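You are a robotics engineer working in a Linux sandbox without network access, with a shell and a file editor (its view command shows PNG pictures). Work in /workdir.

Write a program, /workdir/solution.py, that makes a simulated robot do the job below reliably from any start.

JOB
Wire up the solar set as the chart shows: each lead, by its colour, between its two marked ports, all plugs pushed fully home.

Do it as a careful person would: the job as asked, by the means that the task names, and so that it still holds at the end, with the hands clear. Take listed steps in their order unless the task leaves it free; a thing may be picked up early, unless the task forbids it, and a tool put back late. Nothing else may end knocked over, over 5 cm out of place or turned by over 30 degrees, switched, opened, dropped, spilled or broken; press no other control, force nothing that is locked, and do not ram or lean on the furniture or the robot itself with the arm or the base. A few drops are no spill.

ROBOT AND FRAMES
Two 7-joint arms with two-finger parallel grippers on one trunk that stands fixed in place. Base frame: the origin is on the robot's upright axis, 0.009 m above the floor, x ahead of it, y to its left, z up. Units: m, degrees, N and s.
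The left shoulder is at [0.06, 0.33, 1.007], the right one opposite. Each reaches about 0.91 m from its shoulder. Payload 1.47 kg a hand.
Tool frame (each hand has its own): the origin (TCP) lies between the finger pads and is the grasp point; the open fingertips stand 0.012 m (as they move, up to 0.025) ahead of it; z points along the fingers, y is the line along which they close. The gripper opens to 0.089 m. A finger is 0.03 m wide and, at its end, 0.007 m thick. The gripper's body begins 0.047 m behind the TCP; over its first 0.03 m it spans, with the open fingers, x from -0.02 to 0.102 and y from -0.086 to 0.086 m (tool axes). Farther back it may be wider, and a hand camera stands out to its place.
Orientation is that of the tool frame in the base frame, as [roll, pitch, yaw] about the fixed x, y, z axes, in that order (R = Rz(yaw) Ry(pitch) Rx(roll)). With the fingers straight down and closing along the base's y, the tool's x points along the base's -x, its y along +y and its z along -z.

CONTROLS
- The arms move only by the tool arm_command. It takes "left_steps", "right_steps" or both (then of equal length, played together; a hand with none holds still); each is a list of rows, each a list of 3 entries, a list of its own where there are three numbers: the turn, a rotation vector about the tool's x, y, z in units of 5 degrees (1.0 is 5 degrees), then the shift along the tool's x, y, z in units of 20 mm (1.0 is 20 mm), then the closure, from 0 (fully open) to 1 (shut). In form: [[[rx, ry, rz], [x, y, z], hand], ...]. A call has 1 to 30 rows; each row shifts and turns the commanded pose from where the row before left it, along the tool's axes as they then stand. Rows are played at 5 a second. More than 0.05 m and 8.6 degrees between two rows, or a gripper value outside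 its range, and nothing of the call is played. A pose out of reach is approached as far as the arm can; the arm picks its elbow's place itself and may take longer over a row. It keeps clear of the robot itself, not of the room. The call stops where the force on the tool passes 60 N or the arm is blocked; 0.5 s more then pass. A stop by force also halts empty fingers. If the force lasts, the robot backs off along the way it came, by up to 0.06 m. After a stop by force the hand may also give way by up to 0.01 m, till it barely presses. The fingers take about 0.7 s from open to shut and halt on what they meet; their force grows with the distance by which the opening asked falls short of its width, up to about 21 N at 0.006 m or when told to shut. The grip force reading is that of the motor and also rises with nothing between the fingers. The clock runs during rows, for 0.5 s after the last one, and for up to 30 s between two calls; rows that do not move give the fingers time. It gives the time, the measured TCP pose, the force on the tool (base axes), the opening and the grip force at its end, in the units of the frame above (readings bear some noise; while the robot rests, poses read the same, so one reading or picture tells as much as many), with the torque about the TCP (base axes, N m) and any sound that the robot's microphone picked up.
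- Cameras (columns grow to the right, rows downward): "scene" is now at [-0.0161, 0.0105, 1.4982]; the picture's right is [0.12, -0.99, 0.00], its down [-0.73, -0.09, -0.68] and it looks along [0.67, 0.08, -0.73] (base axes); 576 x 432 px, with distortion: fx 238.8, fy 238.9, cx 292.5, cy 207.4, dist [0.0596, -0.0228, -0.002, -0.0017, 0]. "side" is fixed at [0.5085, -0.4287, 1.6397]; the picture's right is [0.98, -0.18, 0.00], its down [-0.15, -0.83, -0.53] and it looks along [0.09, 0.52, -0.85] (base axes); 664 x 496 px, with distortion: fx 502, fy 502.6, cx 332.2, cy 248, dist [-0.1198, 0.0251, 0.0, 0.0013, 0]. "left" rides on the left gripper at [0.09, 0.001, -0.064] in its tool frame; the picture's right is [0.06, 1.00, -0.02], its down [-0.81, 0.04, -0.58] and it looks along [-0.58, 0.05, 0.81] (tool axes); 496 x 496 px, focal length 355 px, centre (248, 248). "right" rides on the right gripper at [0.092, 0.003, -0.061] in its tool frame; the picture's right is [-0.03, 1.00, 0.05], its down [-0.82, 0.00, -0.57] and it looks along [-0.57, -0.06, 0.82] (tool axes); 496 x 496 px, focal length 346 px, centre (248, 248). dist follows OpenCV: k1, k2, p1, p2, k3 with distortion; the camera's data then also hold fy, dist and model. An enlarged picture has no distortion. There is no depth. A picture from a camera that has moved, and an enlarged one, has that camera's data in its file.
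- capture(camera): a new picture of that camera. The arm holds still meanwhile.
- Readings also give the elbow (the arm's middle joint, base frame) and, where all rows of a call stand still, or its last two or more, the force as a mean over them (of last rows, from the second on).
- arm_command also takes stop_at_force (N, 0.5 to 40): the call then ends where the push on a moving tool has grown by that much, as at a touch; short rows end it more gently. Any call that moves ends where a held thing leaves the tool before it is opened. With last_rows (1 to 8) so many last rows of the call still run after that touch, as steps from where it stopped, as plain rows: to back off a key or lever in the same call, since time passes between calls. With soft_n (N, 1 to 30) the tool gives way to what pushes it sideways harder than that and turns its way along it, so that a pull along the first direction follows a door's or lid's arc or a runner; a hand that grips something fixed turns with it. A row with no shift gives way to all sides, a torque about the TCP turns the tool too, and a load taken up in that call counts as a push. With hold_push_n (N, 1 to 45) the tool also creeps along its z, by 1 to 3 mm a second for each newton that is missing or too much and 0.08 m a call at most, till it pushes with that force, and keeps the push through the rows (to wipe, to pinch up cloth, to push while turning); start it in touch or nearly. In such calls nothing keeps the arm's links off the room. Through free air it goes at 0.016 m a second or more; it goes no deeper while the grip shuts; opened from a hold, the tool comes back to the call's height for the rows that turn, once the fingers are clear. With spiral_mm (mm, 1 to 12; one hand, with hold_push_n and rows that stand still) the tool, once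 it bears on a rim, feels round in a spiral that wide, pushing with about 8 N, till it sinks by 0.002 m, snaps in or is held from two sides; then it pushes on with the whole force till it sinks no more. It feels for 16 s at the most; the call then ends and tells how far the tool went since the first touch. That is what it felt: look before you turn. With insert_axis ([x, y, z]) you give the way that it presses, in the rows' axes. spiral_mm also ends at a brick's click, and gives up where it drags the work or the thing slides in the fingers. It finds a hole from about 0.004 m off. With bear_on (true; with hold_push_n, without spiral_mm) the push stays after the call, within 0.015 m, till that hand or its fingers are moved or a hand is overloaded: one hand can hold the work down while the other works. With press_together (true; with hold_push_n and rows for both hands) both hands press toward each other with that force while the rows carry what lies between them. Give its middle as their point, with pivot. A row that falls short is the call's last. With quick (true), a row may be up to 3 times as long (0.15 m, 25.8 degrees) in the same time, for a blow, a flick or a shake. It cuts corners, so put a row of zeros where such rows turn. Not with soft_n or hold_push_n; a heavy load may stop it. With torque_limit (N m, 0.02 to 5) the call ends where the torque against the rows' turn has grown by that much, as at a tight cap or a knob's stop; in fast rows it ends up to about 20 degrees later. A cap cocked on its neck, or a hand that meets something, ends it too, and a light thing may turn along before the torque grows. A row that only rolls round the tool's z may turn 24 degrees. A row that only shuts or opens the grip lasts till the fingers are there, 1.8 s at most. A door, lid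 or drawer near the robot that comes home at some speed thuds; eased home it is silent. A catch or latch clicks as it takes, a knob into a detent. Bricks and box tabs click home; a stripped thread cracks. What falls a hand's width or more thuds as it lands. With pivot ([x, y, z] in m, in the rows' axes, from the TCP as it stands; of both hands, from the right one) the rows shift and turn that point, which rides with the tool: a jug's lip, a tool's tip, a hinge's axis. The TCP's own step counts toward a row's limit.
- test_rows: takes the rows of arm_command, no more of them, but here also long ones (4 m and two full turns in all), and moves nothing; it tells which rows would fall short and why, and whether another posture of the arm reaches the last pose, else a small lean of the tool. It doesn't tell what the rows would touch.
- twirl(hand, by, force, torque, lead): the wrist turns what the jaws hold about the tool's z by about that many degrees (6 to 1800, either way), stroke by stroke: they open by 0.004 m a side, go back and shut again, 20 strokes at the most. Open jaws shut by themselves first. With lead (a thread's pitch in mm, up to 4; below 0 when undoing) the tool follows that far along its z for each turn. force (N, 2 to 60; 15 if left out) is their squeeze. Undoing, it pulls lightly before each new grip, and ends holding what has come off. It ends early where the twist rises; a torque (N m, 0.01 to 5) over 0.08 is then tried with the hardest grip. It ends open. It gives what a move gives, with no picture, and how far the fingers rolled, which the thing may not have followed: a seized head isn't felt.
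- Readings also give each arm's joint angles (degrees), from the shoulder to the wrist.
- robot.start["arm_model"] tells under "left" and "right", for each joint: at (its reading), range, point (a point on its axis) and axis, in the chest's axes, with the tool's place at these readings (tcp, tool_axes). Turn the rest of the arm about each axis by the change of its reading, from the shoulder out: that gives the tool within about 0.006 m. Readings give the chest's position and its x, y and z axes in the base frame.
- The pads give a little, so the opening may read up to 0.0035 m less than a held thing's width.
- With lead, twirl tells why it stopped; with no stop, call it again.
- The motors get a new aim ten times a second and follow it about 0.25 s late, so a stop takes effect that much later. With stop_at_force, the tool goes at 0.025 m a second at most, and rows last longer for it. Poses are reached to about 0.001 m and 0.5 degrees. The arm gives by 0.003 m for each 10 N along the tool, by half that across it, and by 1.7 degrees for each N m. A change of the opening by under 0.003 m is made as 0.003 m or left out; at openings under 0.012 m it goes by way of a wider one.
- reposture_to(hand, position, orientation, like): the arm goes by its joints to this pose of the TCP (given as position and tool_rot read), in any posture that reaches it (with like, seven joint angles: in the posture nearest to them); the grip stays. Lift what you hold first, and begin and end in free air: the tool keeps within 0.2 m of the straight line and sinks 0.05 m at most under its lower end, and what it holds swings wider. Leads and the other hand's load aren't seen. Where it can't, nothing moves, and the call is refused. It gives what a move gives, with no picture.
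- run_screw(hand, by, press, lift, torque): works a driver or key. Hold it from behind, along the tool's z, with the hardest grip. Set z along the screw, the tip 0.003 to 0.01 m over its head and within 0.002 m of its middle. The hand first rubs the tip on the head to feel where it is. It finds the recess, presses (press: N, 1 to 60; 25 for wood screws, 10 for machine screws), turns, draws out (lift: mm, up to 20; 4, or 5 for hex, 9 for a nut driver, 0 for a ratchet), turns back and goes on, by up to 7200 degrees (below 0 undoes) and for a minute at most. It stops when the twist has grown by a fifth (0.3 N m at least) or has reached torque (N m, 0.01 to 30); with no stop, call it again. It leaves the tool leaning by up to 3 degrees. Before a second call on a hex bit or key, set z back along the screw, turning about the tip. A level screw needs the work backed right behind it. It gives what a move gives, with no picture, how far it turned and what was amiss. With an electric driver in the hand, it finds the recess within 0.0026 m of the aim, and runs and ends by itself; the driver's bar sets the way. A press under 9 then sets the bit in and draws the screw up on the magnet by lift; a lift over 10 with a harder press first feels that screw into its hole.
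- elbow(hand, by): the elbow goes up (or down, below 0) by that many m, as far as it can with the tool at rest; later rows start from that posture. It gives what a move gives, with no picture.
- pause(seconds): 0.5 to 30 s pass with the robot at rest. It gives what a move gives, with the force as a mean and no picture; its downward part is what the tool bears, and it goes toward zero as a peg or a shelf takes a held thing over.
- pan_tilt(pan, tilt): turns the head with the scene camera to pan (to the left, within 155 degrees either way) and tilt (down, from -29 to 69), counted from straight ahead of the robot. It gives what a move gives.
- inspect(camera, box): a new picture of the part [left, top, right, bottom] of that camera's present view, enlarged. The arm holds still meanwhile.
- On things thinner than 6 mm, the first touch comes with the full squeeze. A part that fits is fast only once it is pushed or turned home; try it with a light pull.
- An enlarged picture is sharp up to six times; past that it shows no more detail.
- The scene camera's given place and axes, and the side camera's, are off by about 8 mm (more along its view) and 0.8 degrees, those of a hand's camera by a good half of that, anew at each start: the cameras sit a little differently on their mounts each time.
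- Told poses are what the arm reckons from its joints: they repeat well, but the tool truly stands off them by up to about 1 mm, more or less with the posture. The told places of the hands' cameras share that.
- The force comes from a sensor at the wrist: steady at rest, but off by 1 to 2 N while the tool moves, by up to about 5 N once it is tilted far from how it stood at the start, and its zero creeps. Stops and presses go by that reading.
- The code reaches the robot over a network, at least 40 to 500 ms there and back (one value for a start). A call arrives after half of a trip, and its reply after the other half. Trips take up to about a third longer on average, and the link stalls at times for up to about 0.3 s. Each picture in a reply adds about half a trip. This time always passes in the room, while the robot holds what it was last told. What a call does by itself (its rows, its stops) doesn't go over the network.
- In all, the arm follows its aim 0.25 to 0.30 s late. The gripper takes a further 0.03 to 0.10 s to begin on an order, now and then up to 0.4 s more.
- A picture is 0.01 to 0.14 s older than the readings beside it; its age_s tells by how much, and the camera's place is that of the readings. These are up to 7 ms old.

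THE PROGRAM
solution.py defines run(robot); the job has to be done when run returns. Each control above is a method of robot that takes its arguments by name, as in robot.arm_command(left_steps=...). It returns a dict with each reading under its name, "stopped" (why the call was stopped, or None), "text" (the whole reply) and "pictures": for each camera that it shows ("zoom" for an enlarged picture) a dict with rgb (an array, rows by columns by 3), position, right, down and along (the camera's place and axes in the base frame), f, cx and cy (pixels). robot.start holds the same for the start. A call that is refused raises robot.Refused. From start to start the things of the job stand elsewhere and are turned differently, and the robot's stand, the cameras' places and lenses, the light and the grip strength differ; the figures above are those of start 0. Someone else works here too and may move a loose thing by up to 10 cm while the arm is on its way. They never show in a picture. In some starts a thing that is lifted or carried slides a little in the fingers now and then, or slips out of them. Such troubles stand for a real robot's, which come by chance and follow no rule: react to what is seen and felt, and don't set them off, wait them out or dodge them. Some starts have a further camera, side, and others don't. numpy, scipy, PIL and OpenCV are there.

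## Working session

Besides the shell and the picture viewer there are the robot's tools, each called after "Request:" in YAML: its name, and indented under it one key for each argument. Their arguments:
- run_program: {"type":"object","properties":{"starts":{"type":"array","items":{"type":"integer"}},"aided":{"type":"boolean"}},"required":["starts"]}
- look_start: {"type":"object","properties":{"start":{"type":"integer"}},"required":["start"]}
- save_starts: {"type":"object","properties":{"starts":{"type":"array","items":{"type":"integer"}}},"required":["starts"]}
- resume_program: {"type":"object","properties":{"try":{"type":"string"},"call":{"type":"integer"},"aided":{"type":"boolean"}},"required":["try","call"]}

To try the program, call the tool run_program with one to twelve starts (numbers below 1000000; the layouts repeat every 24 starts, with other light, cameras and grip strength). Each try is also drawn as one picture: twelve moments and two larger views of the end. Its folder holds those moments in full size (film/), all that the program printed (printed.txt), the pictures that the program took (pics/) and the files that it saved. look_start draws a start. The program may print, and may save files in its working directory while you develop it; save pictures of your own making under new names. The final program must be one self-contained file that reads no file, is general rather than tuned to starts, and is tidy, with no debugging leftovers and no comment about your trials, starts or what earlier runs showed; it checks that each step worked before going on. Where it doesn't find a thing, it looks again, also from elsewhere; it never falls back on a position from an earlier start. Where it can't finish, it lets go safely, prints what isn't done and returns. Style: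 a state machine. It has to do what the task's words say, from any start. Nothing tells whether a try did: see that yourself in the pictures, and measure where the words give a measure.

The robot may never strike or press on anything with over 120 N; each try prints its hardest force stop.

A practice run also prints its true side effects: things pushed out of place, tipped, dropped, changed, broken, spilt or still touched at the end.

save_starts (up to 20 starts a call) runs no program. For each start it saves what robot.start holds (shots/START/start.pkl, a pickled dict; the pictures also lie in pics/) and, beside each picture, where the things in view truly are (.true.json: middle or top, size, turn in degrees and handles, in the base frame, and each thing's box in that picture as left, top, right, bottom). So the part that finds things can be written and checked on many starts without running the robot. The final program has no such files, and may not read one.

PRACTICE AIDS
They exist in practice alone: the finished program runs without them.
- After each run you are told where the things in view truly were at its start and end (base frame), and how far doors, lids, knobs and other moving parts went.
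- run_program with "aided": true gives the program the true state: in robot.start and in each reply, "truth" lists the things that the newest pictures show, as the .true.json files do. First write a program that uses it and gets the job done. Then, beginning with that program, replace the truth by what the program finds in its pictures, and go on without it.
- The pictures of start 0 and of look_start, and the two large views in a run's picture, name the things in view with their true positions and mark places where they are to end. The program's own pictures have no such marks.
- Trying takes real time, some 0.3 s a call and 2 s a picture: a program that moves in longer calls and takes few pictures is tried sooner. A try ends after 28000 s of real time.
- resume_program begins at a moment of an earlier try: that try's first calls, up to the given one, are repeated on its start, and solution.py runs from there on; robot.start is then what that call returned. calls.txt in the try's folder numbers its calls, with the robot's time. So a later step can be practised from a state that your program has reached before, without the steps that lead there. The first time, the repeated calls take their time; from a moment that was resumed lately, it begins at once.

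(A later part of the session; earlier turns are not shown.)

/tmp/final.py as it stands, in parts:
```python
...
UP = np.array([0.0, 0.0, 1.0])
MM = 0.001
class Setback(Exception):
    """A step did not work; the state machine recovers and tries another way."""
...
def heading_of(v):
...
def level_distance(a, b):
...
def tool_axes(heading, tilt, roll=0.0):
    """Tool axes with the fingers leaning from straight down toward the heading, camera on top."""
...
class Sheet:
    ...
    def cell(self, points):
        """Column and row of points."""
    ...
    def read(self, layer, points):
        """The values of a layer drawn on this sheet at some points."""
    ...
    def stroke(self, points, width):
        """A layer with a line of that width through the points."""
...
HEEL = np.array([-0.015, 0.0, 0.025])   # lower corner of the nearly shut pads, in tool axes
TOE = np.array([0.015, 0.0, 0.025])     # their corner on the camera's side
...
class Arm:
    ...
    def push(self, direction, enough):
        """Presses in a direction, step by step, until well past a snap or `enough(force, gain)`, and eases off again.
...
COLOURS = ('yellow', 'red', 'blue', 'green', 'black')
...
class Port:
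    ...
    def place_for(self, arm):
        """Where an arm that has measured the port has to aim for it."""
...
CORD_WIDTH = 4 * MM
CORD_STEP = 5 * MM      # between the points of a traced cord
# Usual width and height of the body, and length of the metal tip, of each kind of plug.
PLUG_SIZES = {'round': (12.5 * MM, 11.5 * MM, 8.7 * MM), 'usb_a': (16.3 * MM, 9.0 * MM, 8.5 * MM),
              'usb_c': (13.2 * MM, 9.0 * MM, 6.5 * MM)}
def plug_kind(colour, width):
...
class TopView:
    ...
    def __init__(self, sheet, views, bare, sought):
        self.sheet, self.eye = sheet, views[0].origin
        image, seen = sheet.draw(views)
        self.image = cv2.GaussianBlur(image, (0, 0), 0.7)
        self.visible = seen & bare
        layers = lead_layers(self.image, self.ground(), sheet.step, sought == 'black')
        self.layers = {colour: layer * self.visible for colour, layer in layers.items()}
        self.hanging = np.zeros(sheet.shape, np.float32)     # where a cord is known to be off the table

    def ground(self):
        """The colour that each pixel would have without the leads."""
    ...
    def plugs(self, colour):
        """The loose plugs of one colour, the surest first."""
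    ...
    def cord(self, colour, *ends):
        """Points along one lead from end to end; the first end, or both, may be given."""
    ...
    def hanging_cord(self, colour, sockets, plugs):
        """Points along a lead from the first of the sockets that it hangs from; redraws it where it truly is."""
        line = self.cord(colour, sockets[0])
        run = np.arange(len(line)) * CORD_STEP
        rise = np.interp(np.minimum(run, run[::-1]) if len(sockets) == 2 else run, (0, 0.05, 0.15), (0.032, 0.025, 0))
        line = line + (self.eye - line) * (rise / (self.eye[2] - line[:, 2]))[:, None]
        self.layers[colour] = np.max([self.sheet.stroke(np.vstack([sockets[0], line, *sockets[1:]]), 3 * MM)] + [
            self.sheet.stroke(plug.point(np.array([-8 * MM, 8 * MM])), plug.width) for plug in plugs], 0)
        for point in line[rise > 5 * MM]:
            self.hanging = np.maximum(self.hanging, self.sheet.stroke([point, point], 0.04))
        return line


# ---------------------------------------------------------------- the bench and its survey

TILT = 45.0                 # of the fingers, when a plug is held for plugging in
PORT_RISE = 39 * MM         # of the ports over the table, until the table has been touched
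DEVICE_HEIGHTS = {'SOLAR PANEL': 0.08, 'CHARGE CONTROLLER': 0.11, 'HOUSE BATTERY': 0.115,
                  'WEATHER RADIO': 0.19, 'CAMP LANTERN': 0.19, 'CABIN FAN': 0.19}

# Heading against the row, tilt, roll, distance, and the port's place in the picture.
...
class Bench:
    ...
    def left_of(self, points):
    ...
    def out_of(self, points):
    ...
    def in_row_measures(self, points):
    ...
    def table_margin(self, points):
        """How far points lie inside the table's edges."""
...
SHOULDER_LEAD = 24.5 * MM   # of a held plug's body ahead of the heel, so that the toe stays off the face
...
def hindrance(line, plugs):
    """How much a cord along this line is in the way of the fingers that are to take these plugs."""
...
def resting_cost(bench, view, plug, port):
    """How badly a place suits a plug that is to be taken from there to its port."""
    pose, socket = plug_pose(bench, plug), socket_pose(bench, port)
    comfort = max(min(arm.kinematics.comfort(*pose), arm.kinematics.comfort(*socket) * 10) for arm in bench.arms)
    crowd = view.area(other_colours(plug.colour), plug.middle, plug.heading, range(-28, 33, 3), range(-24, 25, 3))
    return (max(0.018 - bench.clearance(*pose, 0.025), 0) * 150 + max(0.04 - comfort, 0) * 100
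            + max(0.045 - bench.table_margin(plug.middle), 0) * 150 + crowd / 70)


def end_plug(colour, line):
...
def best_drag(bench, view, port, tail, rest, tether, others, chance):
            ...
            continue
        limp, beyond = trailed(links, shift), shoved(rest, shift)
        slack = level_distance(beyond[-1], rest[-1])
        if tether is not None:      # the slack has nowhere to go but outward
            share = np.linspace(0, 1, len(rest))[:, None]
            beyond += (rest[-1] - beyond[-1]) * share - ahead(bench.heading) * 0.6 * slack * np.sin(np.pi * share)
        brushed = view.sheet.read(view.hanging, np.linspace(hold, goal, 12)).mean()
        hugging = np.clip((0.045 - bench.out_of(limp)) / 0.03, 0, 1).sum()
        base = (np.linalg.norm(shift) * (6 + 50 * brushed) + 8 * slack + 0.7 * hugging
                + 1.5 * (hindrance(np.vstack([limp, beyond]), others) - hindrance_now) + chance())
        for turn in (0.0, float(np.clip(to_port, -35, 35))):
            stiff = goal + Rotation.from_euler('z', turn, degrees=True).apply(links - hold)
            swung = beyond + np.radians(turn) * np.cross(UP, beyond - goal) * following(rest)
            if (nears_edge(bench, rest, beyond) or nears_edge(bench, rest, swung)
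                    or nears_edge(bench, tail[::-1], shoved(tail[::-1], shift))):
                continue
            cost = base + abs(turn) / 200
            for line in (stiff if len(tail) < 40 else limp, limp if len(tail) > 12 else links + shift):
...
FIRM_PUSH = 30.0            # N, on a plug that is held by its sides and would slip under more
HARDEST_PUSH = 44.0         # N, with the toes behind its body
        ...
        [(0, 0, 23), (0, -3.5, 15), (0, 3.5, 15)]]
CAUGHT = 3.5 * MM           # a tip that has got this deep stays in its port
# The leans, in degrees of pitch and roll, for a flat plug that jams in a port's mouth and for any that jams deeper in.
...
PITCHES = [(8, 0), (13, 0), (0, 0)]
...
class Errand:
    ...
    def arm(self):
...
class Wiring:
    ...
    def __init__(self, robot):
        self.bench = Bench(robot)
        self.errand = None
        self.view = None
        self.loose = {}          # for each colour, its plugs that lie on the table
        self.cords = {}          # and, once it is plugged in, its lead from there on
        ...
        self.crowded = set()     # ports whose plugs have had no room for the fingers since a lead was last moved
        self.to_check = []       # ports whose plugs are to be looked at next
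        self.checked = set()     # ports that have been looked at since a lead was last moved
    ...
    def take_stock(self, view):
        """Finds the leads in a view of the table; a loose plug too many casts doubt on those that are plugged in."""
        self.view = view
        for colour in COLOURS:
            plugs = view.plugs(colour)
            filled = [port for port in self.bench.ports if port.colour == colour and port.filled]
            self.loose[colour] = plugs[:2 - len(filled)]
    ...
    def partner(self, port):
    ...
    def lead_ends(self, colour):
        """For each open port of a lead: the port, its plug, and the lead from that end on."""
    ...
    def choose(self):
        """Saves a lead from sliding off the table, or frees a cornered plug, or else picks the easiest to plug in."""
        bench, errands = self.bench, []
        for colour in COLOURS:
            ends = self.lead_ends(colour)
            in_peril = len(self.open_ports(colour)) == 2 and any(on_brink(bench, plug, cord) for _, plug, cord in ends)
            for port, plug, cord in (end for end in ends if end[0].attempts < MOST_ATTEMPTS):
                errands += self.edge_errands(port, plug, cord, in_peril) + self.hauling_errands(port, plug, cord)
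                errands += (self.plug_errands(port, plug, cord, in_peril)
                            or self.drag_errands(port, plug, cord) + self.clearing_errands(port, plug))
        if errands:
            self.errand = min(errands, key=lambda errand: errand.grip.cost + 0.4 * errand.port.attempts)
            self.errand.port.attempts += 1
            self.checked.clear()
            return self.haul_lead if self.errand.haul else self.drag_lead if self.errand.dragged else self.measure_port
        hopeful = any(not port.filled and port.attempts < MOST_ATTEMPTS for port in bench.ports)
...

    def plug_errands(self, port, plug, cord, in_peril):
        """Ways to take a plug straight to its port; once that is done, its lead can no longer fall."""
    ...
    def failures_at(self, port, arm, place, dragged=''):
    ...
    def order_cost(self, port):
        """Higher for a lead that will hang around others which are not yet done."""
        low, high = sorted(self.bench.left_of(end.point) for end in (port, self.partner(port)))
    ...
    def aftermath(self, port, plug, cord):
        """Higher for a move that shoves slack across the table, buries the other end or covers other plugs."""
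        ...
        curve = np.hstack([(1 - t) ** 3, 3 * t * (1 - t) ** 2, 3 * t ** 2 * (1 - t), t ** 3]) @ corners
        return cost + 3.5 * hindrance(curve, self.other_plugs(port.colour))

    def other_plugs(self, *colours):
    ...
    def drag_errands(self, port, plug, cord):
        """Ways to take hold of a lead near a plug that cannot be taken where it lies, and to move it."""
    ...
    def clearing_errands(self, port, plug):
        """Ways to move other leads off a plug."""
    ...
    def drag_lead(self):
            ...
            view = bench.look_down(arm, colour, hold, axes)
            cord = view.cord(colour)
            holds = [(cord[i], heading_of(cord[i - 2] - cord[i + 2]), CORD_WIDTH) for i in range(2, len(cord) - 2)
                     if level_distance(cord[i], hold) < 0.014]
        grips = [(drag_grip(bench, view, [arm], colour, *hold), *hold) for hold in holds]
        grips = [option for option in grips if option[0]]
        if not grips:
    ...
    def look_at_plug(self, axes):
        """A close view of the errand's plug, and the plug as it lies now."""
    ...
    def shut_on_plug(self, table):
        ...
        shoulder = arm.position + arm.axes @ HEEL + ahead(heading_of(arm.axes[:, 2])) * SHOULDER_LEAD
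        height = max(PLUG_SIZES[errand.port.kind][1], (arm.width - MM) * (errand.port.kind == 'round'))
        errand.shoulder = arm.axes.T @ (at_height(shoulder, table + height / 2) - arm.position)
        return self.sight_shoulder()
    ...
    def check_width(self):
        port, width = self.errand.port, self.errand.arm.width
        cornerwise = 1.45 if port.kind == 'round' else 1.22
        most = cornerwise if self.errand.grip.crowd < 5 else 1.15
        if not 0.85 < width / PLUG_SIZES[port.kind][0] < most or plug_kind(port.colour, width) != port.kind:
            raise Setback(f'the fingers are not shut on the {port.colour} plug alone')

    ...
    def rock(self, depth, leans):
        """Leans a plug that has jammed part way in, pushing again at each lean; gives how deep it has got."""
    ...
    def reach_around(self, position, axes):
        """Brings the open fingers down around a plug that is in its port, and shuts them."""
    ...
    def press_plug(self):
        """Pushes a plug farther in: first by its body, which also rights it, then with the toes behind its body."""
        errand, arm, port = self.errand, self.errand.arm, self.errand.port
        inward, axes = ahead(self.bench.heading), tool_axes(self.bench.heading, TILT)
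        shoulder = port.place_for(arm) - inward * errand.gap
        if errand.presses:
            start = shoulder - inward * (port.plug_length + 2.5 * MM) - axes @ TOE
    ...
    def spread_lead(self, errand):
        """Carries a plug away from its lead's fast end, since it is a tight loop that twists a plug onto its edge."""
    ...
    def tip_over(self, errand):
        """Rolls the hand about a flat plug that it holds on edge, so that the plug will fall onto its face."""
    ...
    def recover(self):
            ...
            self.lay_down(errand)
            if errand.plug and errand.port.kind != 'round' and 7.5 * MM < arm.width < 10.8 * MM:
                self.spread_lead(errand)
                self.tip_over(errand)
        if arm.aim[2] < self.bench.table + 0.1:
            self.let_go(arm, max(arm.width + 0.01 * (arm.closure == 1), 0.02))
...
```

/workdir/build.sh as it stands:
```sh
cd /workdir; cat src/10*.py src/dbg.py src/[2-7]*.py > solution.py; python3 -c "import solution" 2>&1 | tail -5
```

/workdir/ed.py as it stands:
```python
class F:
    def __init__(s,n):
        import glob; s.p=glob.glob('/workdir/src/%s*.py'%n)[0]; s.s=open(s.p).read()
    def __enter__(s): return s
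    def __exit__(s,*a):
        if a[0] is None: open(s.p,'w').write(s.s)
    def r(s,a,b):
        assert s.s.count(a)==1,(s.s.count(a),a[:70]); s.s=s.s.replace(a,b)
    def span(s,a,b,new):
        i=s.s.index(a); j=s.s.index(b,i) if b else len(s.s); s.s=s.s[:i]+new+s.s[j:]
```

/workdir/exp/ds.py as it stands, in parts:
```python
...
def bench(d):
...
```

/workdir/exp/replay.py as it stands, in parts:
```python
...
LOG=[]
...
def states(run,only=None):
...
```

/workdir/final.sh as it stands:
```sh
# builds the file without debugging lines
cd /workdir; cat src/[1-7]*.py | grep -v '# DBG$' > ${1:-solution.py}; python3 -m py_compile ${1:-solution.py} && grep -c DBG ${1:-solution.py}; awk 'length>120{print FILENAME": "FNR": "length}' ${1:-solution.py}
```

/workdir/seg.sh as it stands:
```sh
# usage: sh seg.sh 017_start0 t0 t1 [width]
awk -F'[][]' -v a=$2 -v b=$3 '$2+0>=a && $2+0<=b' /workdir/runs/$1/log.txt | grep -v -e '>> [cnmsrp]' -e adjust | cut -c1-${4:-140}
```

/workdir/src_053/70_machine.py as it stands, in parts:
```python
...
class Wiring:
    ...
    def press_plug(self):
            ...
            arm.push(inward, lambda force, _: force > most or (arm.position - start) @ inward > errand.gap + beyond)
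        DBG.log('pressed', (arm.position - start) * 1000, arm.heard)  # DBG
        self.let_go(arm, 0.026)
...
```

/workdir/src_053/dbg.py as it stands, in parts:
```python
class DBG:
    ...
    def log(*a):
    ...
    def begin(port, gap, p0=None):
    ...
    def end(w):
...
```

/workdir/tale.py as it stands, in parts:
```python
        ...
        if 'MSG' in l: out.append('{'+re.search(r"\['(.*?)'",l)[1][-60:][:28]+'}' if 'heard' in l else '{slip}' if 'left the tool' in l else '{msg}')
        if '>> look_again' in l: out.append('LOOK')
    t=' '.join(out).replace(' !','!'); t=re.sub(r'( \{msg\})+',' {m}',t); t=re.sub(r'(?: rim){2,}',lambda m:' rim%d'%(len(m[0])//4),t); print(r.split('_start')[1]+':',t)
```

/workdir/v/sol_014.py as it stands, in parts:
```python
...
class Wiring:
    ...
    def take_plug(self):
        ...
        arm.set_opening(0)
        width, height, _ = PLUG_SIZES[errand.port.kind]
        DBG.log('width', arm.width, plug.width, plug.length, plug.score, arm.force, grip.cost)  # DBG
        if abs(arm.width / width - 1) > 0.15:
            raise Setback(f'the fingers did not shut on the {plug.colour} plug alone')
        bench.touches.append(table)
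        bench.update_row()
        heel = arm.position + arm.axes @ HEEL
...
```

```bash
cd /workdir && python3 - <<'E'
from ed import F
with F('70') as f:
    f.r("""        height = max(PLUG_SIZES[errand.port.kind][1], (arm.width - MM) * (errand.port.kind == 'round'))
""","""        width, height, _ = PLUG_SIZES[errand.port.kind]
        if errand.port.kind == 'round':
            height = max(height, arm.width - MM)
        elif arm.width > CORNERWISE * width:
            height *= 1.5
""")
    f.r("""        cornerwise = 1.45 if port.kind == 'round' else 1.22
        most = cornerwise if self.errand.grip.crowd < 5 else 1.15
        if not 0.85 < width / PLUG_SIZES[port.kind][0] < most or plug_kind(port.colour, width) != port.kind:
""","""        usual, height, _ = PLUG_SIZES[port.kind]
        most = 1.07 * np.hypot(usual, height) if self.errand.grip.crowd < 5 else 1.15 * usual
        mistaken = plug_kind(port.colour, width) != port.kind and not self.partner(port).filled
        if mistaken or not EDGEWISE * usual < width < most:
""")
    f.r("""            if errand.plug and errand.port.kind != 'round' and 7.5 * MM < arm.width < 10.8 * MM:
                self.spread_lead(errand)
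                self.tip_over(errand)
""","""            share = arm.width / PLUG_SIZES[errand.port.kind][0]
            if errand.plug and errand.port.kind != 'round' and arm.width > 7.5 * MM:
                if not EDGEWISE < share < CORNERWISE:
                    self.spread_lead(errand)
                if share < EDGEWISE:
                    self.tip_over(errand)
""")
    f.r("""CAUGHT = 3.5""","""EDGEWISE = 0.85             # of its width, under which a plug is held by its faces
CORNERWISE = 1.1            # and over which it is held by two corners
CAUGHT = 3.5""")
    f.r('''        """Pushes a plug farther in: first by its body, which also rights it, then with the toes behind its body."""
''','''        """Pushes a plug farther in: first by its body, rocking it if it jams, then with the toes behind its body."""
''')
    f.span("""        shoulder = port.place_for(arm) - inward * errand.gap
""","""        DBG.log('pressed'""","""        errand.socket = port.place_for(arm)
        shoulder = errand.socket - inward * errand.gap
        by_body = errand.presses < (1 if port.snapped else 2)
        if by_body:
            start = shoulder - inward * (SHOULDER_LEAD + 2 * MM) - UP * 0.012 - axes @ HEEL
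        else:
            start = shoulder - inward * (port.plug_length + 2.5 * MM) - axes @ TOE
        errand.shoulder = axes.T @ (shoulder - start)
        self.reach_around(start, axes)
        if by_body and arm.width < 2 * MM:
            port.filled = False
            raise Setback(f'there is no plug in {port}')
        DBG.begin(port, lambda p: errand.gap + (start - p) @ inward)  # DBG
        if arm.width > CORD_WIDTH:
            most, beyond = (FIRM_PUSH, errand.gap + 3 * MM) if by_body else (HARDEST_PUSH, errand.gap + 6 * MM)
            reached = arm.push(inward, lambda force, _: force > most or (arm.position - start) @ inward > beyond)
            if by_body and not errand.snapped and (reached - start) @ inward < errand.gap - 1.5 * MM:
                self.rock(0.0, PITCHES)
""")
    f.r("""            cord = view.cord(colour)
            holds = [(cord[i], heading_of(cord[i - 2] - cord[i + 2]), CORD_WIDTH) for i in range(2, len(cord) - 2)
                     if level_distance(cord[i], hold) < 0.014]
""","""            cord = view.cord(colour)
            doubt = 0.035 if self.failures_at(errand.port, arm, hold, colour) else 0.014     # it may be in the air
            holds = [(cord[i], heading_of(cord[i - 2] - cord[i + 2]), CORD_WIDTH) for i in range(2, len(cord) - 2)
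                     if level_distance(cord[i], hold) < doubt]
""")
    f.r("""        bench, errands = self.bench, []
        for colour in COLOURS:
            ends = self.lead_ends(colour)
""","""        bench, errands, guesses = self.bench, [], {}
        for colour in COLOURS:
            ends = self.lead_ends(colour)
""")
    f.r("""                            or self.drag_errands(port, plug, cord) + self.clearing_errands(port, plug))
""","""                            or self.drag_errands(port, plug, cord) + self.clearing_errands(port, plug))
                if not plug.score and port not in self.sought and bench.table_margin(plug.middle) > 0.015:
                    guesses[port] = plug
""")
    f.r("""            self.errand.port.attempts += 1
            self.checked.clear()
""","""            if self.errand.dragged and self.errand.port in guesses:
                self.errand.plug = guesses[self.errand.port]
                return self.seek_plug
            self.errand.port.attempts += 1
            self.checked.clear()
""")
    f.r('''    def plug_errands(self, port''','''    def seek_plug(self):
        """Looks from close by for a plug that the head has not made out, before its lead is moved."""
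        errand = self.errand
        self.sought.add(errand.port)
        with contextlib.suppress(Setback):
            plug = self.look_at_plug(tool_axes(self.bench.heading, 35))[1]
            if all(level_distance(plug.middle, other.middle) > 0.012 for other in self.loose[plug.colour]):
                self.loose[plug.colour].append(plug)
        DBG.log('sought', errand.port, len(self.loose[errand.port.colour]))  # DBG
        self.errand = None
        return self.choose

    def plug_errands(self, port''')
    f.r("""        self.to_check = []       # ports""","""        self.sought = set()      # ports whose plugs have been looked for since the last view of the table
        self.to_check = []       # ports""")
    f.r("""        self.view = view
        for colour in COLOURS:
""","""        self.view = view
        self.sought = set()
        for colour in COLOURS:
""")
E
sed -i "s/if '>> look_again' in l: out.append('LOOK')/if '>> look_again' in l: out.append('LOOK')\n        if '] sought' in l: out.append('SEEK'+l.split()[-1])/" tale.py
sh build.sh; sh final.sh /tmp/final.py
```

```text
0
```

Request:
run_program:
  starts: [127,128]

```text
start 127: the program ran to its end; ended at 1331 s after 1080 calls; force stops 0; side effects: none; picture: runs/055_start127/film.png
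truly, at the start (base frame, m): yellow lead middle [0.675, 0.2, 0.749]; yellow plug middle [0.686, 0.334, 0.751], turned -32.0 degrees; yellow plug middle [0.662, 0.071, 0.751], turned 133.0 degrees; red lead middle [0.645, 0.322, 0.748]; red plug middle [0.638, 0.467, 0.751], turned 3.0 degrees; red plug middle [0.652, 0.176, 0.751], turned -177.0 degrees; blue lead middle [0.56, 0.032, 0.748]; blue plug middle [0.613, 0.311, 0.751], turned -16.0 degrees; blue plug middle [0.523, -0.25, 0.751], turned 179.0 degrees; green lead middle [0.612, -0.13, 0.748]; green plug middle [0.637, 0.046, 0.751], turned -61.0 degrees; green plug middle [0.589, -0.326, 0.751], turned 167.0 degrees; black lead middle [0.623, -0.244, 0.751]; black plug middle [0.681, -0.11, 0.75], turned -37.0 degrees; black plug middle [0.627, -0.387, 0.75], turned -166.0 degrees
truly, at the end (base frame, m): yellow lead middle [0.62, 0.334, 0.777]; yellow plug middle [0.691, 0.412, 0.784], turned -90.0 degrees; yellow plug middle [0.691, 0.27, 0.784], turned -90.0 degrees; red lead middle [0.615, 0.169, 0.773]; red plug middle [0.691, 0.213, 0.784], turned -90.0 degrees; red plug middle [0.694, 0.116, 0.783], turned -89.0 degrees; blue lead middle [0.593, -0.138, 0.76]; blue plug middle [0.694, 0.066, 0.784], turned -89.0 degrees; blue plug middle [0.697, -0.344, 0.784], turned -90.0 degrees; green lead middle [0.613, -0.117, 0.764]; green plug middle [0.695, 0.017, 0.784], turned -89.0 degrees; green plug middle [0.696, -0.234, 0.784], turned -90.0 degrees; black lead middle [0.616, -0.088, 0.772]; black plug middle [0.695, -0.033, 0.783], turned -90.0 degrees; black plug middle [0.694, -0.134, 0.782], turned -89.0 degrees

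start 128: the program ran to its end; ended at 1371 s after 1081 calls; force stops 0; side effects: none; picture: runs/055_start128/film.png
truly, at the start (base frame, m): yellow lead middle [0.578, -0.259, 0.74]; yellow plug middle [0.591, -0.122, 0.743], turned -3.0 degrees; yellow plug middle [0.503, -0.318, 0.743], turned 84.0 degrees; red lead middle [0.601, -0.31, 0.74]; red plug middle [0.712, -0.215, 0.743], turned -45.0 degrees; red plug middle [0.484, -0.396, 0.743], turned 127.0 degrees; blue lead middle [0.385, -0.405, 0.739]; blue plug middle [0.566, -0.184, 0.743], turned -40.0 degrees; blue plug middle [0.191, -0.615, 0.743], turned 138.0 degrees; green lead middle [0.306, -0.583, 0.74]; green plug middle [0.438, -0.439, 0.743], turned -33.0 degrees; green plug middle [0.141, -0.693, 0.743], turned 116.0 degrees; black lead middle [0.374, -0.602, 0.739]; black plug middle [0.437, -0.483, 0.741], turned -8.0 degrees; black plug middle [0.272, -0.7, 0.741], turned 143.0 degrees
truly, at the end (base frame, m): yellow lead middle [0.662, -0.223, 0.77]; yellow plug middle [0.762, -0.181, 0.775], turned -128.0 degrees; yellow plug middle [0.671, -0.288, 0.776], turned -130.0 degrees; red lead middle [0.576, -0.311, 0.763]; red plug middle [0.633, -0.333, 0.777], turned -130.0 degrees; red plug middle [0.573, -0.406, 0.776], turned -130.0 degrees; blue lead middle [0.331, -0.535, 0.752]; blue plug middle [0.541, -0.445, 0.776], turned -130.0 degrees; blue plug middle [0.276, -0.758, 0.776], turned -130.0 degrees; green lead middle [0.361, -0.527, 0.757]; green plug middle [0.508, -0.484, 0.776], turned -129.0 degrees; green plug middle [0.347, -0.674, 0.776], turned -130.0 degrees; black lead middle [0.376, -0.515, 0.767]; black plug middle [0.476, -0.522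, 0.776], turned -130.0 degrees; black plug middle [0.408, -0.595, 0.778], turned -130.0 degrees
```

```bash
cd /workdir; python3 tale.py 055; python3 exp/loops.py 2>&1 | grep 055; grep -n BUG runs/055*/log.txt | head; sh seg.sh 055_start128 100 720 330 | grep -v -e touch -e pic -e ">> [fl]" | tail -60
```

```text
127: 0dsol.P 1Tsol 2Tcha 3Tbat!room 4dbat.P 5Tbat!room 6dbat.P^ 7Tbat 8Tout 9Tusb 10Trad!room 11drad.bla 12Trad!room 13drad.P 14Trad PRESS 15Tlam 16Tlan 17Tfan2 18Tfan!sit 19Tfan
128: 0dbat.red 1Tout 2dusb.P 3Tsol 4Tcha 5Tbat!along 6dbat!lost 7dbat!lost 8dbat.red!missed 9Tusb 10Trad PRESS 11Tlam 12Tlan 13Tfan2 14Tfan 15Tbat rim2 ROCK ROCK ROCK rim ROCK PRESS
055_start128 403 red BATTERY x yellow 52 partner ['SETBACK the red plug did not come along ']
[222] >> drag_lead ('HOUSE BATTERY USB', 'right')
[231] drag black True False [-0.0677  0.0674  0.006 ] [-0.1577  0.1153  0.006 ] turn -35 skew 0 tilt 20 crowd 2
[242] drag width 0.0164 [0.3 0.5 0.8]
[264] choose [('yellow', 'SOLAR', 'l', 'T', 2.2), ('yellow', 'SOLAR', 'r', 'T', -1.7), ('red', 'CHARGE', 'r', 'T', 0.0), ('red', 'BATTERY', 'r', 'T', 3.0), ('blue', 'POWER', 'r', 'T', 15.5), ('blue', 'FAN', 'r', 'T', 22.0), ('green', 'POWER', 'r', 'T', 8.9), ('green', 'LAMP', 'r', 'T', 10.3), ('black', 'POWER', 'r', 'T', 4.0), (
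[264] >> take_plug ('CHARGE CONTROLLER SOLAR', 'right')
[287] hold -0.6 0.0128 0.1134 0
[287] width 0.0128 0.0132 0.0274 1.0 [0.7 0.5 0.4] 0.2039 0.0 False
[295] hold 0.15 0.0128 0.2638 0
[295] aside round 0.08 0.58 0.2638
[315] push [-15.4  12.5   0.1] ['heard: snap']
[317] pushed -0.1486 ['heard: snap']
[328] gap CHARGE CONTROLLER SOLAR True 139.0 -0.7209 True
[334] choose [('red', 'CHARGE', 'r', 'T', 0.0), ('red', 'BATTERY', 'r', 'T', 3.8), ('blue', 'POWER', 'r', 'T', 15.5), ('blue', 'FAN', 'r', 'T', 22.0), ('green', 'POWER', 'r', 'T', 11.7), ('green', 'LAMP', 'r', 'T', 10.3), ('black', 'POWER', 'r', 'T', 4.0), ('black', 'USB', 'r', 'T', 1.8)]
[346] >> take_plug ('HOUSE BATTERY CHARGE', 'right')
[364] hold 0.3 0.0128 0.1868 0
[364] width 0.0128 0.0127 0.0272 1.0 [0.7 0.3 0.3] 0.0 0.0 False
[372] hold -0.15 0.0128 0.4866 0
[372] aside round -0.04 0.1 0.4866
[392] push [-18.1  13.8   0.6] ['heard: snap']
[393] pushed -0.4602 ['heard: snap']
[404] gap HOUSE BATTERY CHARGE True 138.0 -0.3995 True
[409] choose [('red', 'BATTERY', 'r', 'T', -2.0), ('blue', 'POWER', 'r', 'T', 15.5), ('blue', 'FAN', 'r', 'T', 22.0), ('green', 'POWER', 'r', 'T', 9.0), ('green', 'LAMP', 'r', 'T', 10.3), ('black', 'POWER', 'r', 'T', 3.9), ('black', 'USB', 'r', 'T', 1.9)]
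[422] >> take_plug ('CHARGE CONTROLLER BATTERY', 'right')
[442] hold -1.5 0.0128 0.5645 0
[442] width 0.0128 0.0134 0.0272 1.0 [-0.3 -1.8 -0.1] 0.0 0.0 False
[450] STOP {'stop_at_force': 8} [ 0.6057 -0.2745  0.82  ] [ 5.4  0.2 -2.3] stopped in row 10 (right hand): the force on the tool changed by as mu
[452] SETBACK the red plug did not come along 
[472] choose [('red', 'BATTERY', 'r', 'red', -2.1), ('red', 'BATTERY', 'r', 'red', -2.0), ('red', 'BATTERY', 'r', 'red', -2.0), ('red', 'BATTERY', 'r', 'yel', 6.0), ('red', 'BATTERY', 'r', 'yel', 5.5), ('red', 'BATTERY', 'r', 'yel', 5.1), ('red', 'BATTERY', 'r', 'yel', 5.2), ('blue', 'POWER', 'r', 'T', 15.5), ('blue', 'FAN', 'r'
[472] >> drag_lead ('CHARGE CONTROLLER BATTERY', 'right')
[480] SETBACK the red lead cannot be taken where it was seen 
[486] choose [('red', 'BATTERY', 'r', 'red', -1.8), ('red', 'BATTERY', 'r', 'red', -2.0), ('red', 'BATTERY', 'r', 'red', -1.7), ('red', 'BATTERY', 'r', 'yel', 5.8), ('red', 'BATTERY', 'r', 'yel', 5.6), ('red', 'BATTERY', 'r', 'yel', 5.5), ('red', 'BATTERY', 'r', 'yel', 5.2), ('blue', 'POWER', 'r', 'T', 15.5), ('blue', 'FAN', 'r'
[486] >> drag_lead ('CHARGE CONTROLLER BATTERY', 'right')
[494] SETBACK the red lead cannot be taken where it was seen 
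[500] choose [('red', 'BATTERY', 'r', 'red', -1.4), ('red', 'BATTERY', 'r', 'red', -1.6), ('red', 'BATTERY', 'r', 'red', -1.5), ('red', 'BATTERY', 'r', 'yel', 5.9), ('red', 'BATTERY', 'r', 'yel', 5.7), ('red', 'BATTERY', 'r', 'yel', 5.3), ('red', 'BATTERY', 'r', 'yel', 5.3), ('blue', 'POWER', 'r', 'T', 15.5), ('blue', 'FAN', 'r'
[500] >> drag_lead ('CHARGE CONTROLLER BATTERY', 'right')
[507] drag red False False [0.188  0.0817 0.0085] [0.158  0.089  0.0085] turn 0 skew 0 tilt 20 crowd 0
[518] drag width 0.0 [ 0. -1.  0.]
[518] SETBACK the fingers missed the red lead 
[532] choose [('red', 'BATTERY', 'r', 'T', 1.0), ('blue', 'POWER', 'r', 'T', 15.5), ('blue', 'FAN', 'r', 'T', 22.1), ('green', 'POWER', 'r', 'T', 9.5), ('green', 'LAMP', 'r', 'T', 10.4), ('black', 'POWER', 'r', 'T', 4.0), ('black', 'USB', 'r', 'T', 2.0)]
[553] >> take_plug ('HOUSE BATTERY USB', 'right')
[560] WRIST 0.0366 [  69.  -46. -120.  114. -176.  -56.   69.]
[579] hold -0.75 0.0164 0.3338 0
[579] width 0.0164 0.0159 0.0264 1.0 [-0.8 -2.   0.3] 0.0 0.0 False
[590] hold -0.45 0.0164 0.337 0
[590] aside usb_a -0.24 0.92 0.337
[606] push [-15.3  10.5  -2.3] ['heard: snap']
[608] pushed -0.0367 ['heard: snap']
[618] gap HOUSE BATTERY USB True 140.0 -0.1296 True
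[628] choose [('red', 'BATTERY', 'r', 'T', 1.0), ('blue', 'POWER', 'r', 'T', 15.5), ('blue', 'FAN', 'r', 'T', 18.6), ('green', 'POWER', 'r', 'T', 8.0), ('green', 'LAMP', 'r', 'T', 6.9), ('black', 'POWER', 'r', 'T', -0.2)]
[628] >> take_plug ('WEATHER RADIO POWER', 'right')
[649] hold 0.0 0.0132 -0.3 -2
[649] width 0.0132 0.0127 0.0277 1.0 [1.1 0.2 0.2] 0.0 0.0 False
[660] hold 0.45 0.0132 0.0008 -2
[660] aside usb_c -0.16 -0.42 0.0008
[677] push [-14.9  13.4  -0.4] ['heard: snap']
[679] pushed 0.2977 ['heard: snap']
[689] gap WEATHER RADIO POWER True 143.0 0.6934 True
[698] boot 0.0132 [-0.4 -2.5 -1.1]
[708] push [-23.4  19.3   2.4] []
[711] pressed [-0.1214 -0.6009 -0.6259] []
```

```bash
cd /workdir && sh seg.sh 055_start128 1020 1270 150 | grep -v -e touch -e pic -e ">> [fl]" -e choose| tail -40; grep "CONBAT" runs/055_start128/steps.txt | sed 's/([^)]*)//g' | cut -c1-250; python3 exp/hand.py 055_start128 470 530 4 300; cp /tmp/m.png /tmp/m1.png;  python3 exp/hand.py 055_start128 1040 1250 6 200; python3 - <<'E'
import cv2,numpy as np
cv2.imwrite('/tmp/m.png',np.vstack([cv2.imread('/tmp/m1.png'),cv2.imread('/tmp/m.png')]))
E
```

```text
[1029] push [-18.4  14.7   2.3] ['heard: snap']
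[1031] pushed 0.0775 ['heard: snap']
[1041] gap HOUSE BATTERY FAN True 138.0 -0.6822 True
[1047] >> take_plug ('CHARGE CONTROLLER BATTERY', 'right')
[1072] hold 9.3 0.0128 1.95 4
[1077] hold 10.05 0.0128 2.6683 4
[1083] hold 7.65 0.0128 1.6125 2
[1088] hold 3.15 0.0128 1.0115 2
[1088] width 0.0128 0.0143 0.0272 1.0 [-2.5  2.2 -1. ] 0.0 0.0 False
[1095] hold 0.15 0.0128 0.4114 0
[1095] aside round -0.1 0.44 0.4114
[1106] push [-14.5  10.7   0. ] []
[1108] pushed 7.2497 []
[1111] hold -0.15 0.0128 0.2614 0
[1122] push [-11.8   9.3   1.7] []
[1124] pushed 7.2825 []
[1127] hold -0.0 0.0128 0.4114 0
[1145] push [-16.7  16.1   1.8] []
[1147] rock 8 0 4.2191
[1160] push [-20.7  15.8   0.6] []
[1162] rock 13 0 6.0644
[1172] push [-18.1  14.6   0.4] []
[1174] rock 0 0 6.415
[1185] push [-18.3  14.8  -0.8] []
[1187] pushed 2.8662 []
[1188] hold 0.15 0.0128 0.5619 0
[1207] gap CHARGE CONTROLLER BATTERY True 144.0 3.3925 False
[1217] boot 0.0128 [ 1.3  0.2 -0.8]
[1229] push [-24.6  19.3   0.2] []
[1231] rock 8 0 0.0
[1241] push [-13.2  11.6   0. ] ['heard: snap']
[1242] pressed [ 1.5993 -1.5206 -5.3283] ['heard: snap']
[1253] gap CHARGE CONTROLLER BATTERY True 139.0 -0.2026 True
[1098] CONBAT d: 7.4/2N 7.3/5N 7.4/6N 7.3/10N 7.3/12N 7.3/14N 7.2/18N
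[1115] CONBAT d: 7.4/1N 7.4/5N 7.3/7N 7.5/10N 7.3/13N 7.3/15N
[1132] CONBAT d: 7.3/1N 6.2/3N 5.5/4N 4.9/7N 4.8/9N 4.7/11N 4.8/14N 4.8/15N 4.5/19N 4.6/22N 4.5/23N
[1148] CONBAT d: 4.8/6N 4.3/9N 4.1/11N 3.9/12N 3.7/15N 3.4/16N 3.0/18N 2.7/20N 2.7/23N 2.6/26N
[1164] CONBAT d: 2.8/9N 2.6/10N 2.5/13N 2.5/16N 2.5/18N 2.4/20N 2.3/23N
[1175] CONBAT d: 2.9/7N 2.9/9N 3.0/11N 2.9/14N 2.9/17N 3.0/19N 2.9/21N 2.9/24N
[1217] CONBAT d: 3.4/9N 3.4/10N 3.4/12N 3.4/15N 3.4/17N 3.3/19N 3.4/22N 3.4/25N 3.3/29N 3.2/31N
[1233] CONBAT d: 3.3/8N 3.1/11N 3.0/12N 1.6/12N 0.3/13N* -0.8/14N*
```

View /tmp/m.png

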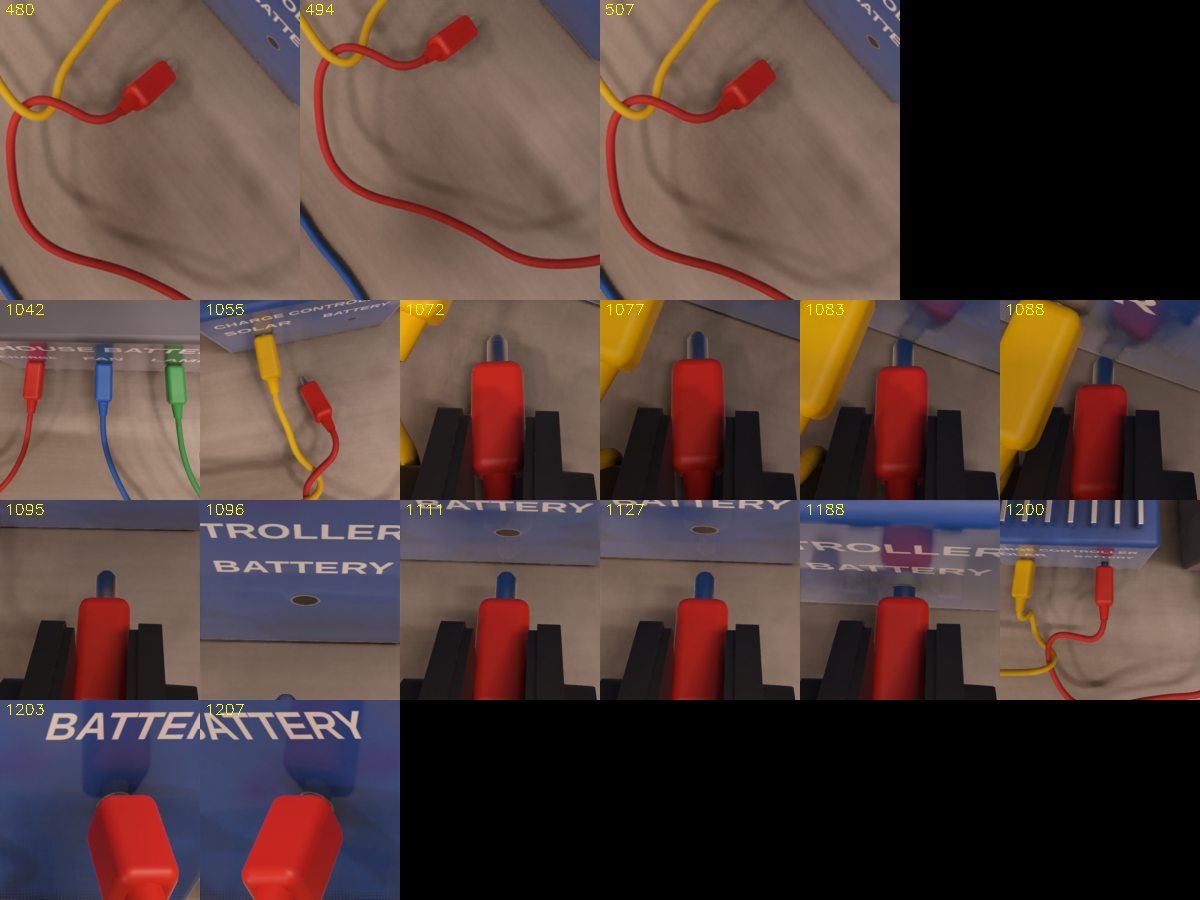

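```bash
cd /workdir && python3 - <<'E'
from ed import F
with F('40') as f:
    f.r("""     # where a cord is known to be off the table
""","""     # where a cord is known to be off the table
        self.loops = np.zeros(sheet.shape, np.float32)       # numbers the insides of the short leads that are done
""")
    f.r("""            self.hanging = np.maximum(self.hanging, self.sheet.stroke([point, point], 0.04))
        return line
""",'''            self.hanging = np.maximum(self.hanging, self.sheet.stroke([point, point], 0.04))
        if len(sockets) == 2 and level_distance(*sockets) < SHORT_SPAN:
            behind = np.array(sockets) - self.sheet.down * 0.04
            outline = self.sheet.cell(np.vstack([behind[0], sockets[0], line, sockets[1], behind[1]]))
            cv2.fillPoly(self.loops, [np.int32(outline)], 1.0 + COLOURS.index(colour))
        return line

    def parted(self, a, b):
        """Whether the loop of a short lead hangs between two points."""
        return bool(np.ptp(self.sheet.read(self.loops, [a, b])) > 0.5)
''')
    f.r("""# Usual width and height of the body""","""SHORT_SPAN = 0.2        # a lead whose ports are closer together than this has little slack
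# Usual width and height of the body""")
with F('60') as f:
    f.r("""            + max(0.045 - bench.table_margin(plug.middle), 0) * 150 + crowd / 70)
""","""            + max(0.045 - bench.table_margin(plug.middle), 0) * 150 + crowd / 70
            + 5 * view.parted(plug.middle, port.point))
""")
    f.r("""        base = (np.linalg.norm(shift) * (6 + 50 * brushed) + 8 * slack + 0.7 * hugging
""","""        base = (np.linalg.norm(shift) * (6 + 50 * brushed) + 8 * slack + 0.7 * hugging + 8 * view.parted(hold, goal)
""")
with F('70') as f:
    f.r("""                errands += (self.plug_errands(port, plug, cord, in_peril)
                            or self.drag_errands(port, plug, cord) + self.clearing_errands(port, plug))
                if not plug.score and port not in self.sought and bench.table_margin(plug.middle) > 0.015:
""","""                direct = self.plug_errands(port, plug, cord, in_peril)
                errands += direct or self.clearing_errands(port, plug)
                if not direct or self.linking_cost(port, plug):
                    errands += self.drag_errands(port, plug, cord)
                if plug.score < 0.75 and port not in self.sought and bench.table_margin(plug.middle) > 0.015:
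""")
    f.span('''    def seek_plug(self):''','''        DBG.log('sought\'''','''    def seek_plug(self):
        """Looks from close by at a plug that the head has not made out well, before its lead is moved."""
        errand, colour = self.errand, self.errand.port.colour
        self.sought.add(errand.port)
        with contextlib.suppress(Setback):
            plug = self.look_at_plug(tool_axes(self.bench.heading, 35))[1]
            self.loose[colour] = [plug] + [other for other in self.loose[colour] if other is not errand.plug
                                           and level_distance(other.middle, plug.middle) > 0.012]
''')
    f.r('''    def order_cost(self, port):
        """Higher for a lead that will hang around others which are not yet done."""
        low, high = sorted(self.bench.left_of(end.point) for end in (port, self.partner(port)))
        return 6 * len({other.colour for other in self.bench.ports
                        if not other.filled and low < self.bench.left_of(other.point) < high})
''','''    def spans(self, port, point):
        """Whether a point lies in the stretch of the row between the two ends of a port's lead."""
        low, high = sorted(self.bench.left_of(end.point) for end in (port, self.partner(port)))
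        return low < self.bench.left_of(point) < high

    def inner_colours(self, port):
        return {other.colour for other in self.bench.ports if not other.filled and self.spans(port, other.point)}

    def order_cost(self, port):
        """Higher for a lead that will hang around others which are not yet done."""
        return 6 * len(self.inner_colours(port))

    def linking_cost(self, port, plug):
        """High for a short lead's plug that would be carried over another short lead, which draws both tight."""
        short = level_distance(port.point, self.partner(port).point) < SHORT_SPAN
        return max(30 - 3 * port.attempts, 0) * (short and self.view.parted(plug.middle, port.point))
''')
    f.r("""                grip.cost += (-20 if in_peril else self.order_cost(port)) + self.aftermath(port, plug, cord) + doubts
""","""                grip.cost += (-20 if in_peril else self.order_cost(port)) + self.aftermath(port, plug, cord) + doubts
                grip.cost += self.linking_cost(port, plug)
""")
    f.r('''buries the other end or covers other plugs."""''','''buries the other end, covers or rings other plugs."""''')
    f.r("""        return cost + 3.5 * hindrance(curve, self.other_plugs(port.colour))
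""","""        ringed = [other for other in self.other_plugs(port.colour, *self.inner_colours(port))
                  if partner.filled and self.spans(port, other.middle) and bench.out_of(other.middle) < 0.14]
        return cost + 3.5 * hindrance(curve, self.other_plugs(port.colour)) + 5 * bool(ringed)
""")
E
sh build.sh; sh final.sh /tmp/final.py; cat > exp/re2.py <<'E'
import sys; sys.path.insert(0,'/workdir/exp')
from replay import *
for a in sys.argv[1:]:
    run,ks=a.split(':')
    for k,t,w in states('/workdir/runs/'+run,[int(x) for x in ks.split(',')]):
        LOG.clear(); nxt=w.choose(); e=w.errand; b=w.bench
        c=sorted([l for l in LOG if l[0]=='choose'][0][1],key=lambda x:x[-1])[:6]
        print(run,k,int(t),nxt.__name__,' '.join('%s/%s/%s:%.1f'%(x[1][:3],x[2],x[3],x[4]) for x in c),'| red',[round(p.score,2) for p in w.loose['red']])
        if e and e.drag: print('     hold',b.in_row_measures(e.hold).round(3),'to',b.in_row_measures(e.hold+e.drag[0]).round(3),e.drag[1],'plugs',[b.in_row_measures(p.middle)[:2].round(3) for p in w.loose[e.port.colour]])
E
python3 tale.py 047_start112; python3 tale.py 043_start92; python3 exp/re2.py 055_start128:3,4,5,6 052_start102:8,9,10,13 047_start112:2,3,4,5 2>&1 | tail -30
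```

```text
0
112: 0drad.bla 1dout.yel 2Tout 3Tsol 4Tcha 5Tbat!along 6Tbat!room 7Trad 8Tbat!room 9dbat.red!along 10Tusb!room 11dusb.P 12Tusb 13Tlam 14Tlan 15Tbat!room 16Tfan2!down 17dbat.red!along 18Tfan 19dfan2.P!along 20dfan2.blu!down 21dfan2.blu {heard: pop} 22Tbat!room 23Tfan2!room 24dbat.red 25Tbat rim3 PRESS PRESS PRESS!home 26Tbat 27Tfan2!room 28dfan2.blu!along PRESS 30Trad!width 31Trad 32Tfan2!room 33dfan2.P 34Tfan2
92: 0drad.bla 1dlan.gre 2Trad 3Tsol rim PRESS PRESS 4Tout 5dbat.red!down 6dbat.red 7Tusb!room 8Tcha!room 9dcha.P 10Tusb!room 11Tcha 12dfan.P 13Tbat!along 14Tbat rim3 PRESS PRESS 15Tusb!room 16dusb.blu 17Tusb!room 18dusb!gone 19Tlam 20Tusb!room 21dusb.blu 22Tusb!room 23Tlan 24Tusb!room 25dusb!gone 26dusb.blu 27Tusb 28Tfan2 29dfan.blu!along 30dfan.blu 31Tfan!width 32Tfan!sit 33Tfan {m}
055_start128 3 258 measure_port CHA/r/T:0.0 USB/r/T:1.9 BAT/r/T:3.0 SOL/r/T:3.3 POW/r/T:4.0 SOL/l/T:7.2 | red [1.0, 0.98]
055_start128 4 327 measure_port CHA/r/T:0.0 USB/r/T:1.8 POW/r/T:4.0 BAT/r/P:8.5 BAT/r/red:8.9 BAT/r/red:9.6 | red [1.0, 0.97]
055_start128 5 403 measure_port USB/r/T:1.9 POW/r/T:3.9 POW/r/T:9.0 BAT/r/P:9.2 LAM/r/T:10.3 BAT/r/red:13.2 | red [0.98]
055_start128 6 466 seek_plug BAT/r/red:-2.1 BAT/r/red:-2.0 BAT/r/red:-2.0 USB/r/T:2.0 POW/r/T:4.0 BAT/r/yel:5.2 | red [0.65]
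     hold [0.175 0.068 0.007] to [0.145 0.075 0.007] 0.0 plugs [array([0.207, 0.043])]
052_start102 8 685 measure_port SOL/l/T:3.0 OUT/l/T:4.9 BAT/l/T:5.6 CHA/l/T:6.0 BAT/r/T:8.8 | red [1.0, 1.0]
052_start102 9 758 measure_port CHA/l/T:4.3 OUT/l/T:5.0 BAT/l/T:5.3 BAT/r/T:7.3 | red [1.0, 0.81]
052_start102 10 821 seek_plug BAT/l/red:3.9 BAT/l/red:4.0 BAT/l/red:4.1 CHA/l/T:4.3 BAT/l/T:34.8 BAT/r/T:36.8 | red [1.0, 0.72]
     hold [0.223 0.083 0.005] to [0.193 0.175 0.005] -35.0 plugs [array([0.003, 0.063]), array([0.293, 0.085])]
052_start102 13 920 seek_plug BAT/l/red:3.9 BAT/l/red:4.0 BAT/l/red:4.1 CHA/l/red:4.3 CHA/l/red:4.6 CHA/l/blu:5.8 | red [0.99, 0.72]
     hold [0.222 0.083 0.005] to [0.192 0.175 0.005] -35.0 plugs [array([0.004, 0.062]), array([0.297, 0.085])]
047_start112 2 219 measure_port OUT/l/T:3.5 POW/r/T:3.8 BAT/l/T:4.0 BAT/r/T:4.0 SOL/l/T:4.8 CHA/l/T:5.7 | red [1.0, 0.99]
047_start112 3 284 measure_port POW/r/T:3.9 CHA/l/T:4.9 BAT/l/T:4.9 BAT/r/T:4.9 CHA/r/T:5.8 SOL/l/T:6.5 | red [1.0, 0.98]
047_start112 4 354 measure_port CHA/l/T:1.2 CHA/r/T:2.0 POW/r/T:3.9 USB/r/T:6.5 BAT/l/red:7.2 BAT/l/red:7.4 | red [1.0, 0.78]
047_start112 5 426 measure_port POW/r/T:3.8 BAT/l/red:5.4 BAT/l/red:5.5 USB/r/T:6.5 BAT/l/P:8.1 LAM/r/T:9.5 | red [0.77]
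```

```bash
cd /workdir && cat multi.py; python3 multi.py '[setattr(p,"attempts",99) for p in w.bench.ports if p.colour!="red" and not p.filled]' 055_start128:403 047_start112:426 043_start92:722
```

```text
# usage: multi.py 'code' RUN:TIME ... : one solution that resumes any of these snapshots
import sys,glob,os
os.system('sh build.sh')
import solution
S={}
for a in sys.argv[2:]:
    r,t=a.split(':'); f=[f for f in sorted(glob.glob(f'/workdir/runs/{r}/snap_*.pkl')) if int(f[-8:-4])<=int(t)][-1]
    solution.DBG.restore(None,f); t=solution.DBG.t; S[t]=f
    print(r,t,[l.strip() for l in open(f'runs/{r}/calls.txt') if abs(float(l.split()[1])-t)<0.35])
open('solution.py','a').write(f'''

def run(robot):
    S = {S!r}
    w = DBG.restore(robot, S[min(S, key=lambda t: abs(t - robot.start['t']))])
    w.bench.calibrations = {{a: itertools.count(1) for a in w.bench.arms}}
    w.find_ports = w.survey
    {sys.argv[1]}
    w.run()
''')
055_start128 403.7 ['316 403.7 s pause', '317 403.9 s inspect']
047_start112 426.1 ['375 426.1 s pause', '376 426.2 s inspect']
043_start92 722.5 ['580 722.5 s arm_command']
```

Request:
resume_program:
  try: "055_start128"
  call: 317

```text
start 128: the program ran to its end; ended at 612 s after 166 calls; force stops 0; side effects: none; picture: runs/056_start128/film.png
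truly, at the start (base frame, m): yellow lead middle [0.578, -0.259, 0.74]; yellow plug middle [0.591, -0.122, 0.743], turned -3.0 degrees; yellow plug middle [0.503, -0.318, 0.743], turned 84.0 degrees; red lead middle [0.601, -0.31, 0.74]; red plug middle [0.712, -0.215, 0.743], turned -45.0 degrees; red plug middle [0.484, -0.396, 0.743], turned 127.0 degrees; blue lead middle [0.385, -0.405, 0.739]; blue plug middle [0.566, -0.184, 0.743], turned -40.0 degrees; blue plug middle [0.191, -0.615, 0.743], turned 138.0 degrees; green lead middle [0.306, -0.583, 0.74]; green plug middle [0.438, -0.439, 0.743], turned -33.0 degrees; green plug middle [0.141, -0.693, 0.743], turned 116.0 degrees; black lead middle [0.374, -0.602, 0.739]; black plug middle [0.437, -0.483, 0.741], turned -8.0 degrees; black plug middle [0.272, -0.7, 0.741], turned 143.0 degrees
truly, at the end (base frame, m): yellow lead middle [0.666, -0.184, 0.767]; yellow plug middle [0.762, -0.181, 0.776], turned -130.0 degrees; yellow plug middle [0.671, -0.288, 0.776], turned -130.0 degrees; red lead middle [0.548, -0.316, 0.762]; red plug middle [0.634, -0.333, 0.776], turned -130.0 degrees; red plug middle [0.573, -0.406, 0.776], turned -130.0 degrees; blue lead middle [0.38, -0.402, 0.739]; blue plug middle [0.564, -0.185, 0.743], turned -42.0 degrees; blue plug middle [0.191, -0.615, 0.743], turned 138.0 degrees; green lead middle [0.306, -0.583, 0.74]; green plug middle [0.438, -0.439, 0.743], turned -33.0 degrees; green plug middle [0.141, -0.693, 0.743], turned 117.0 degrees; black lead middle [0.257, -0.636, 0.741]; black plug middle [0.345, -0.521, 0.742], turned -38.0 degrees; black plug middle [0.217, -0.761, 0.741], turned -166.0 degrees
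Not done: no plug is home in HOUSE BATTERY FAN, HOUSE BATTERY LAMP, HOUSE BATTERY USB, WEATHER RADIO POWER, CAMP LANTERN POWER, CABIN FAN POWER
```

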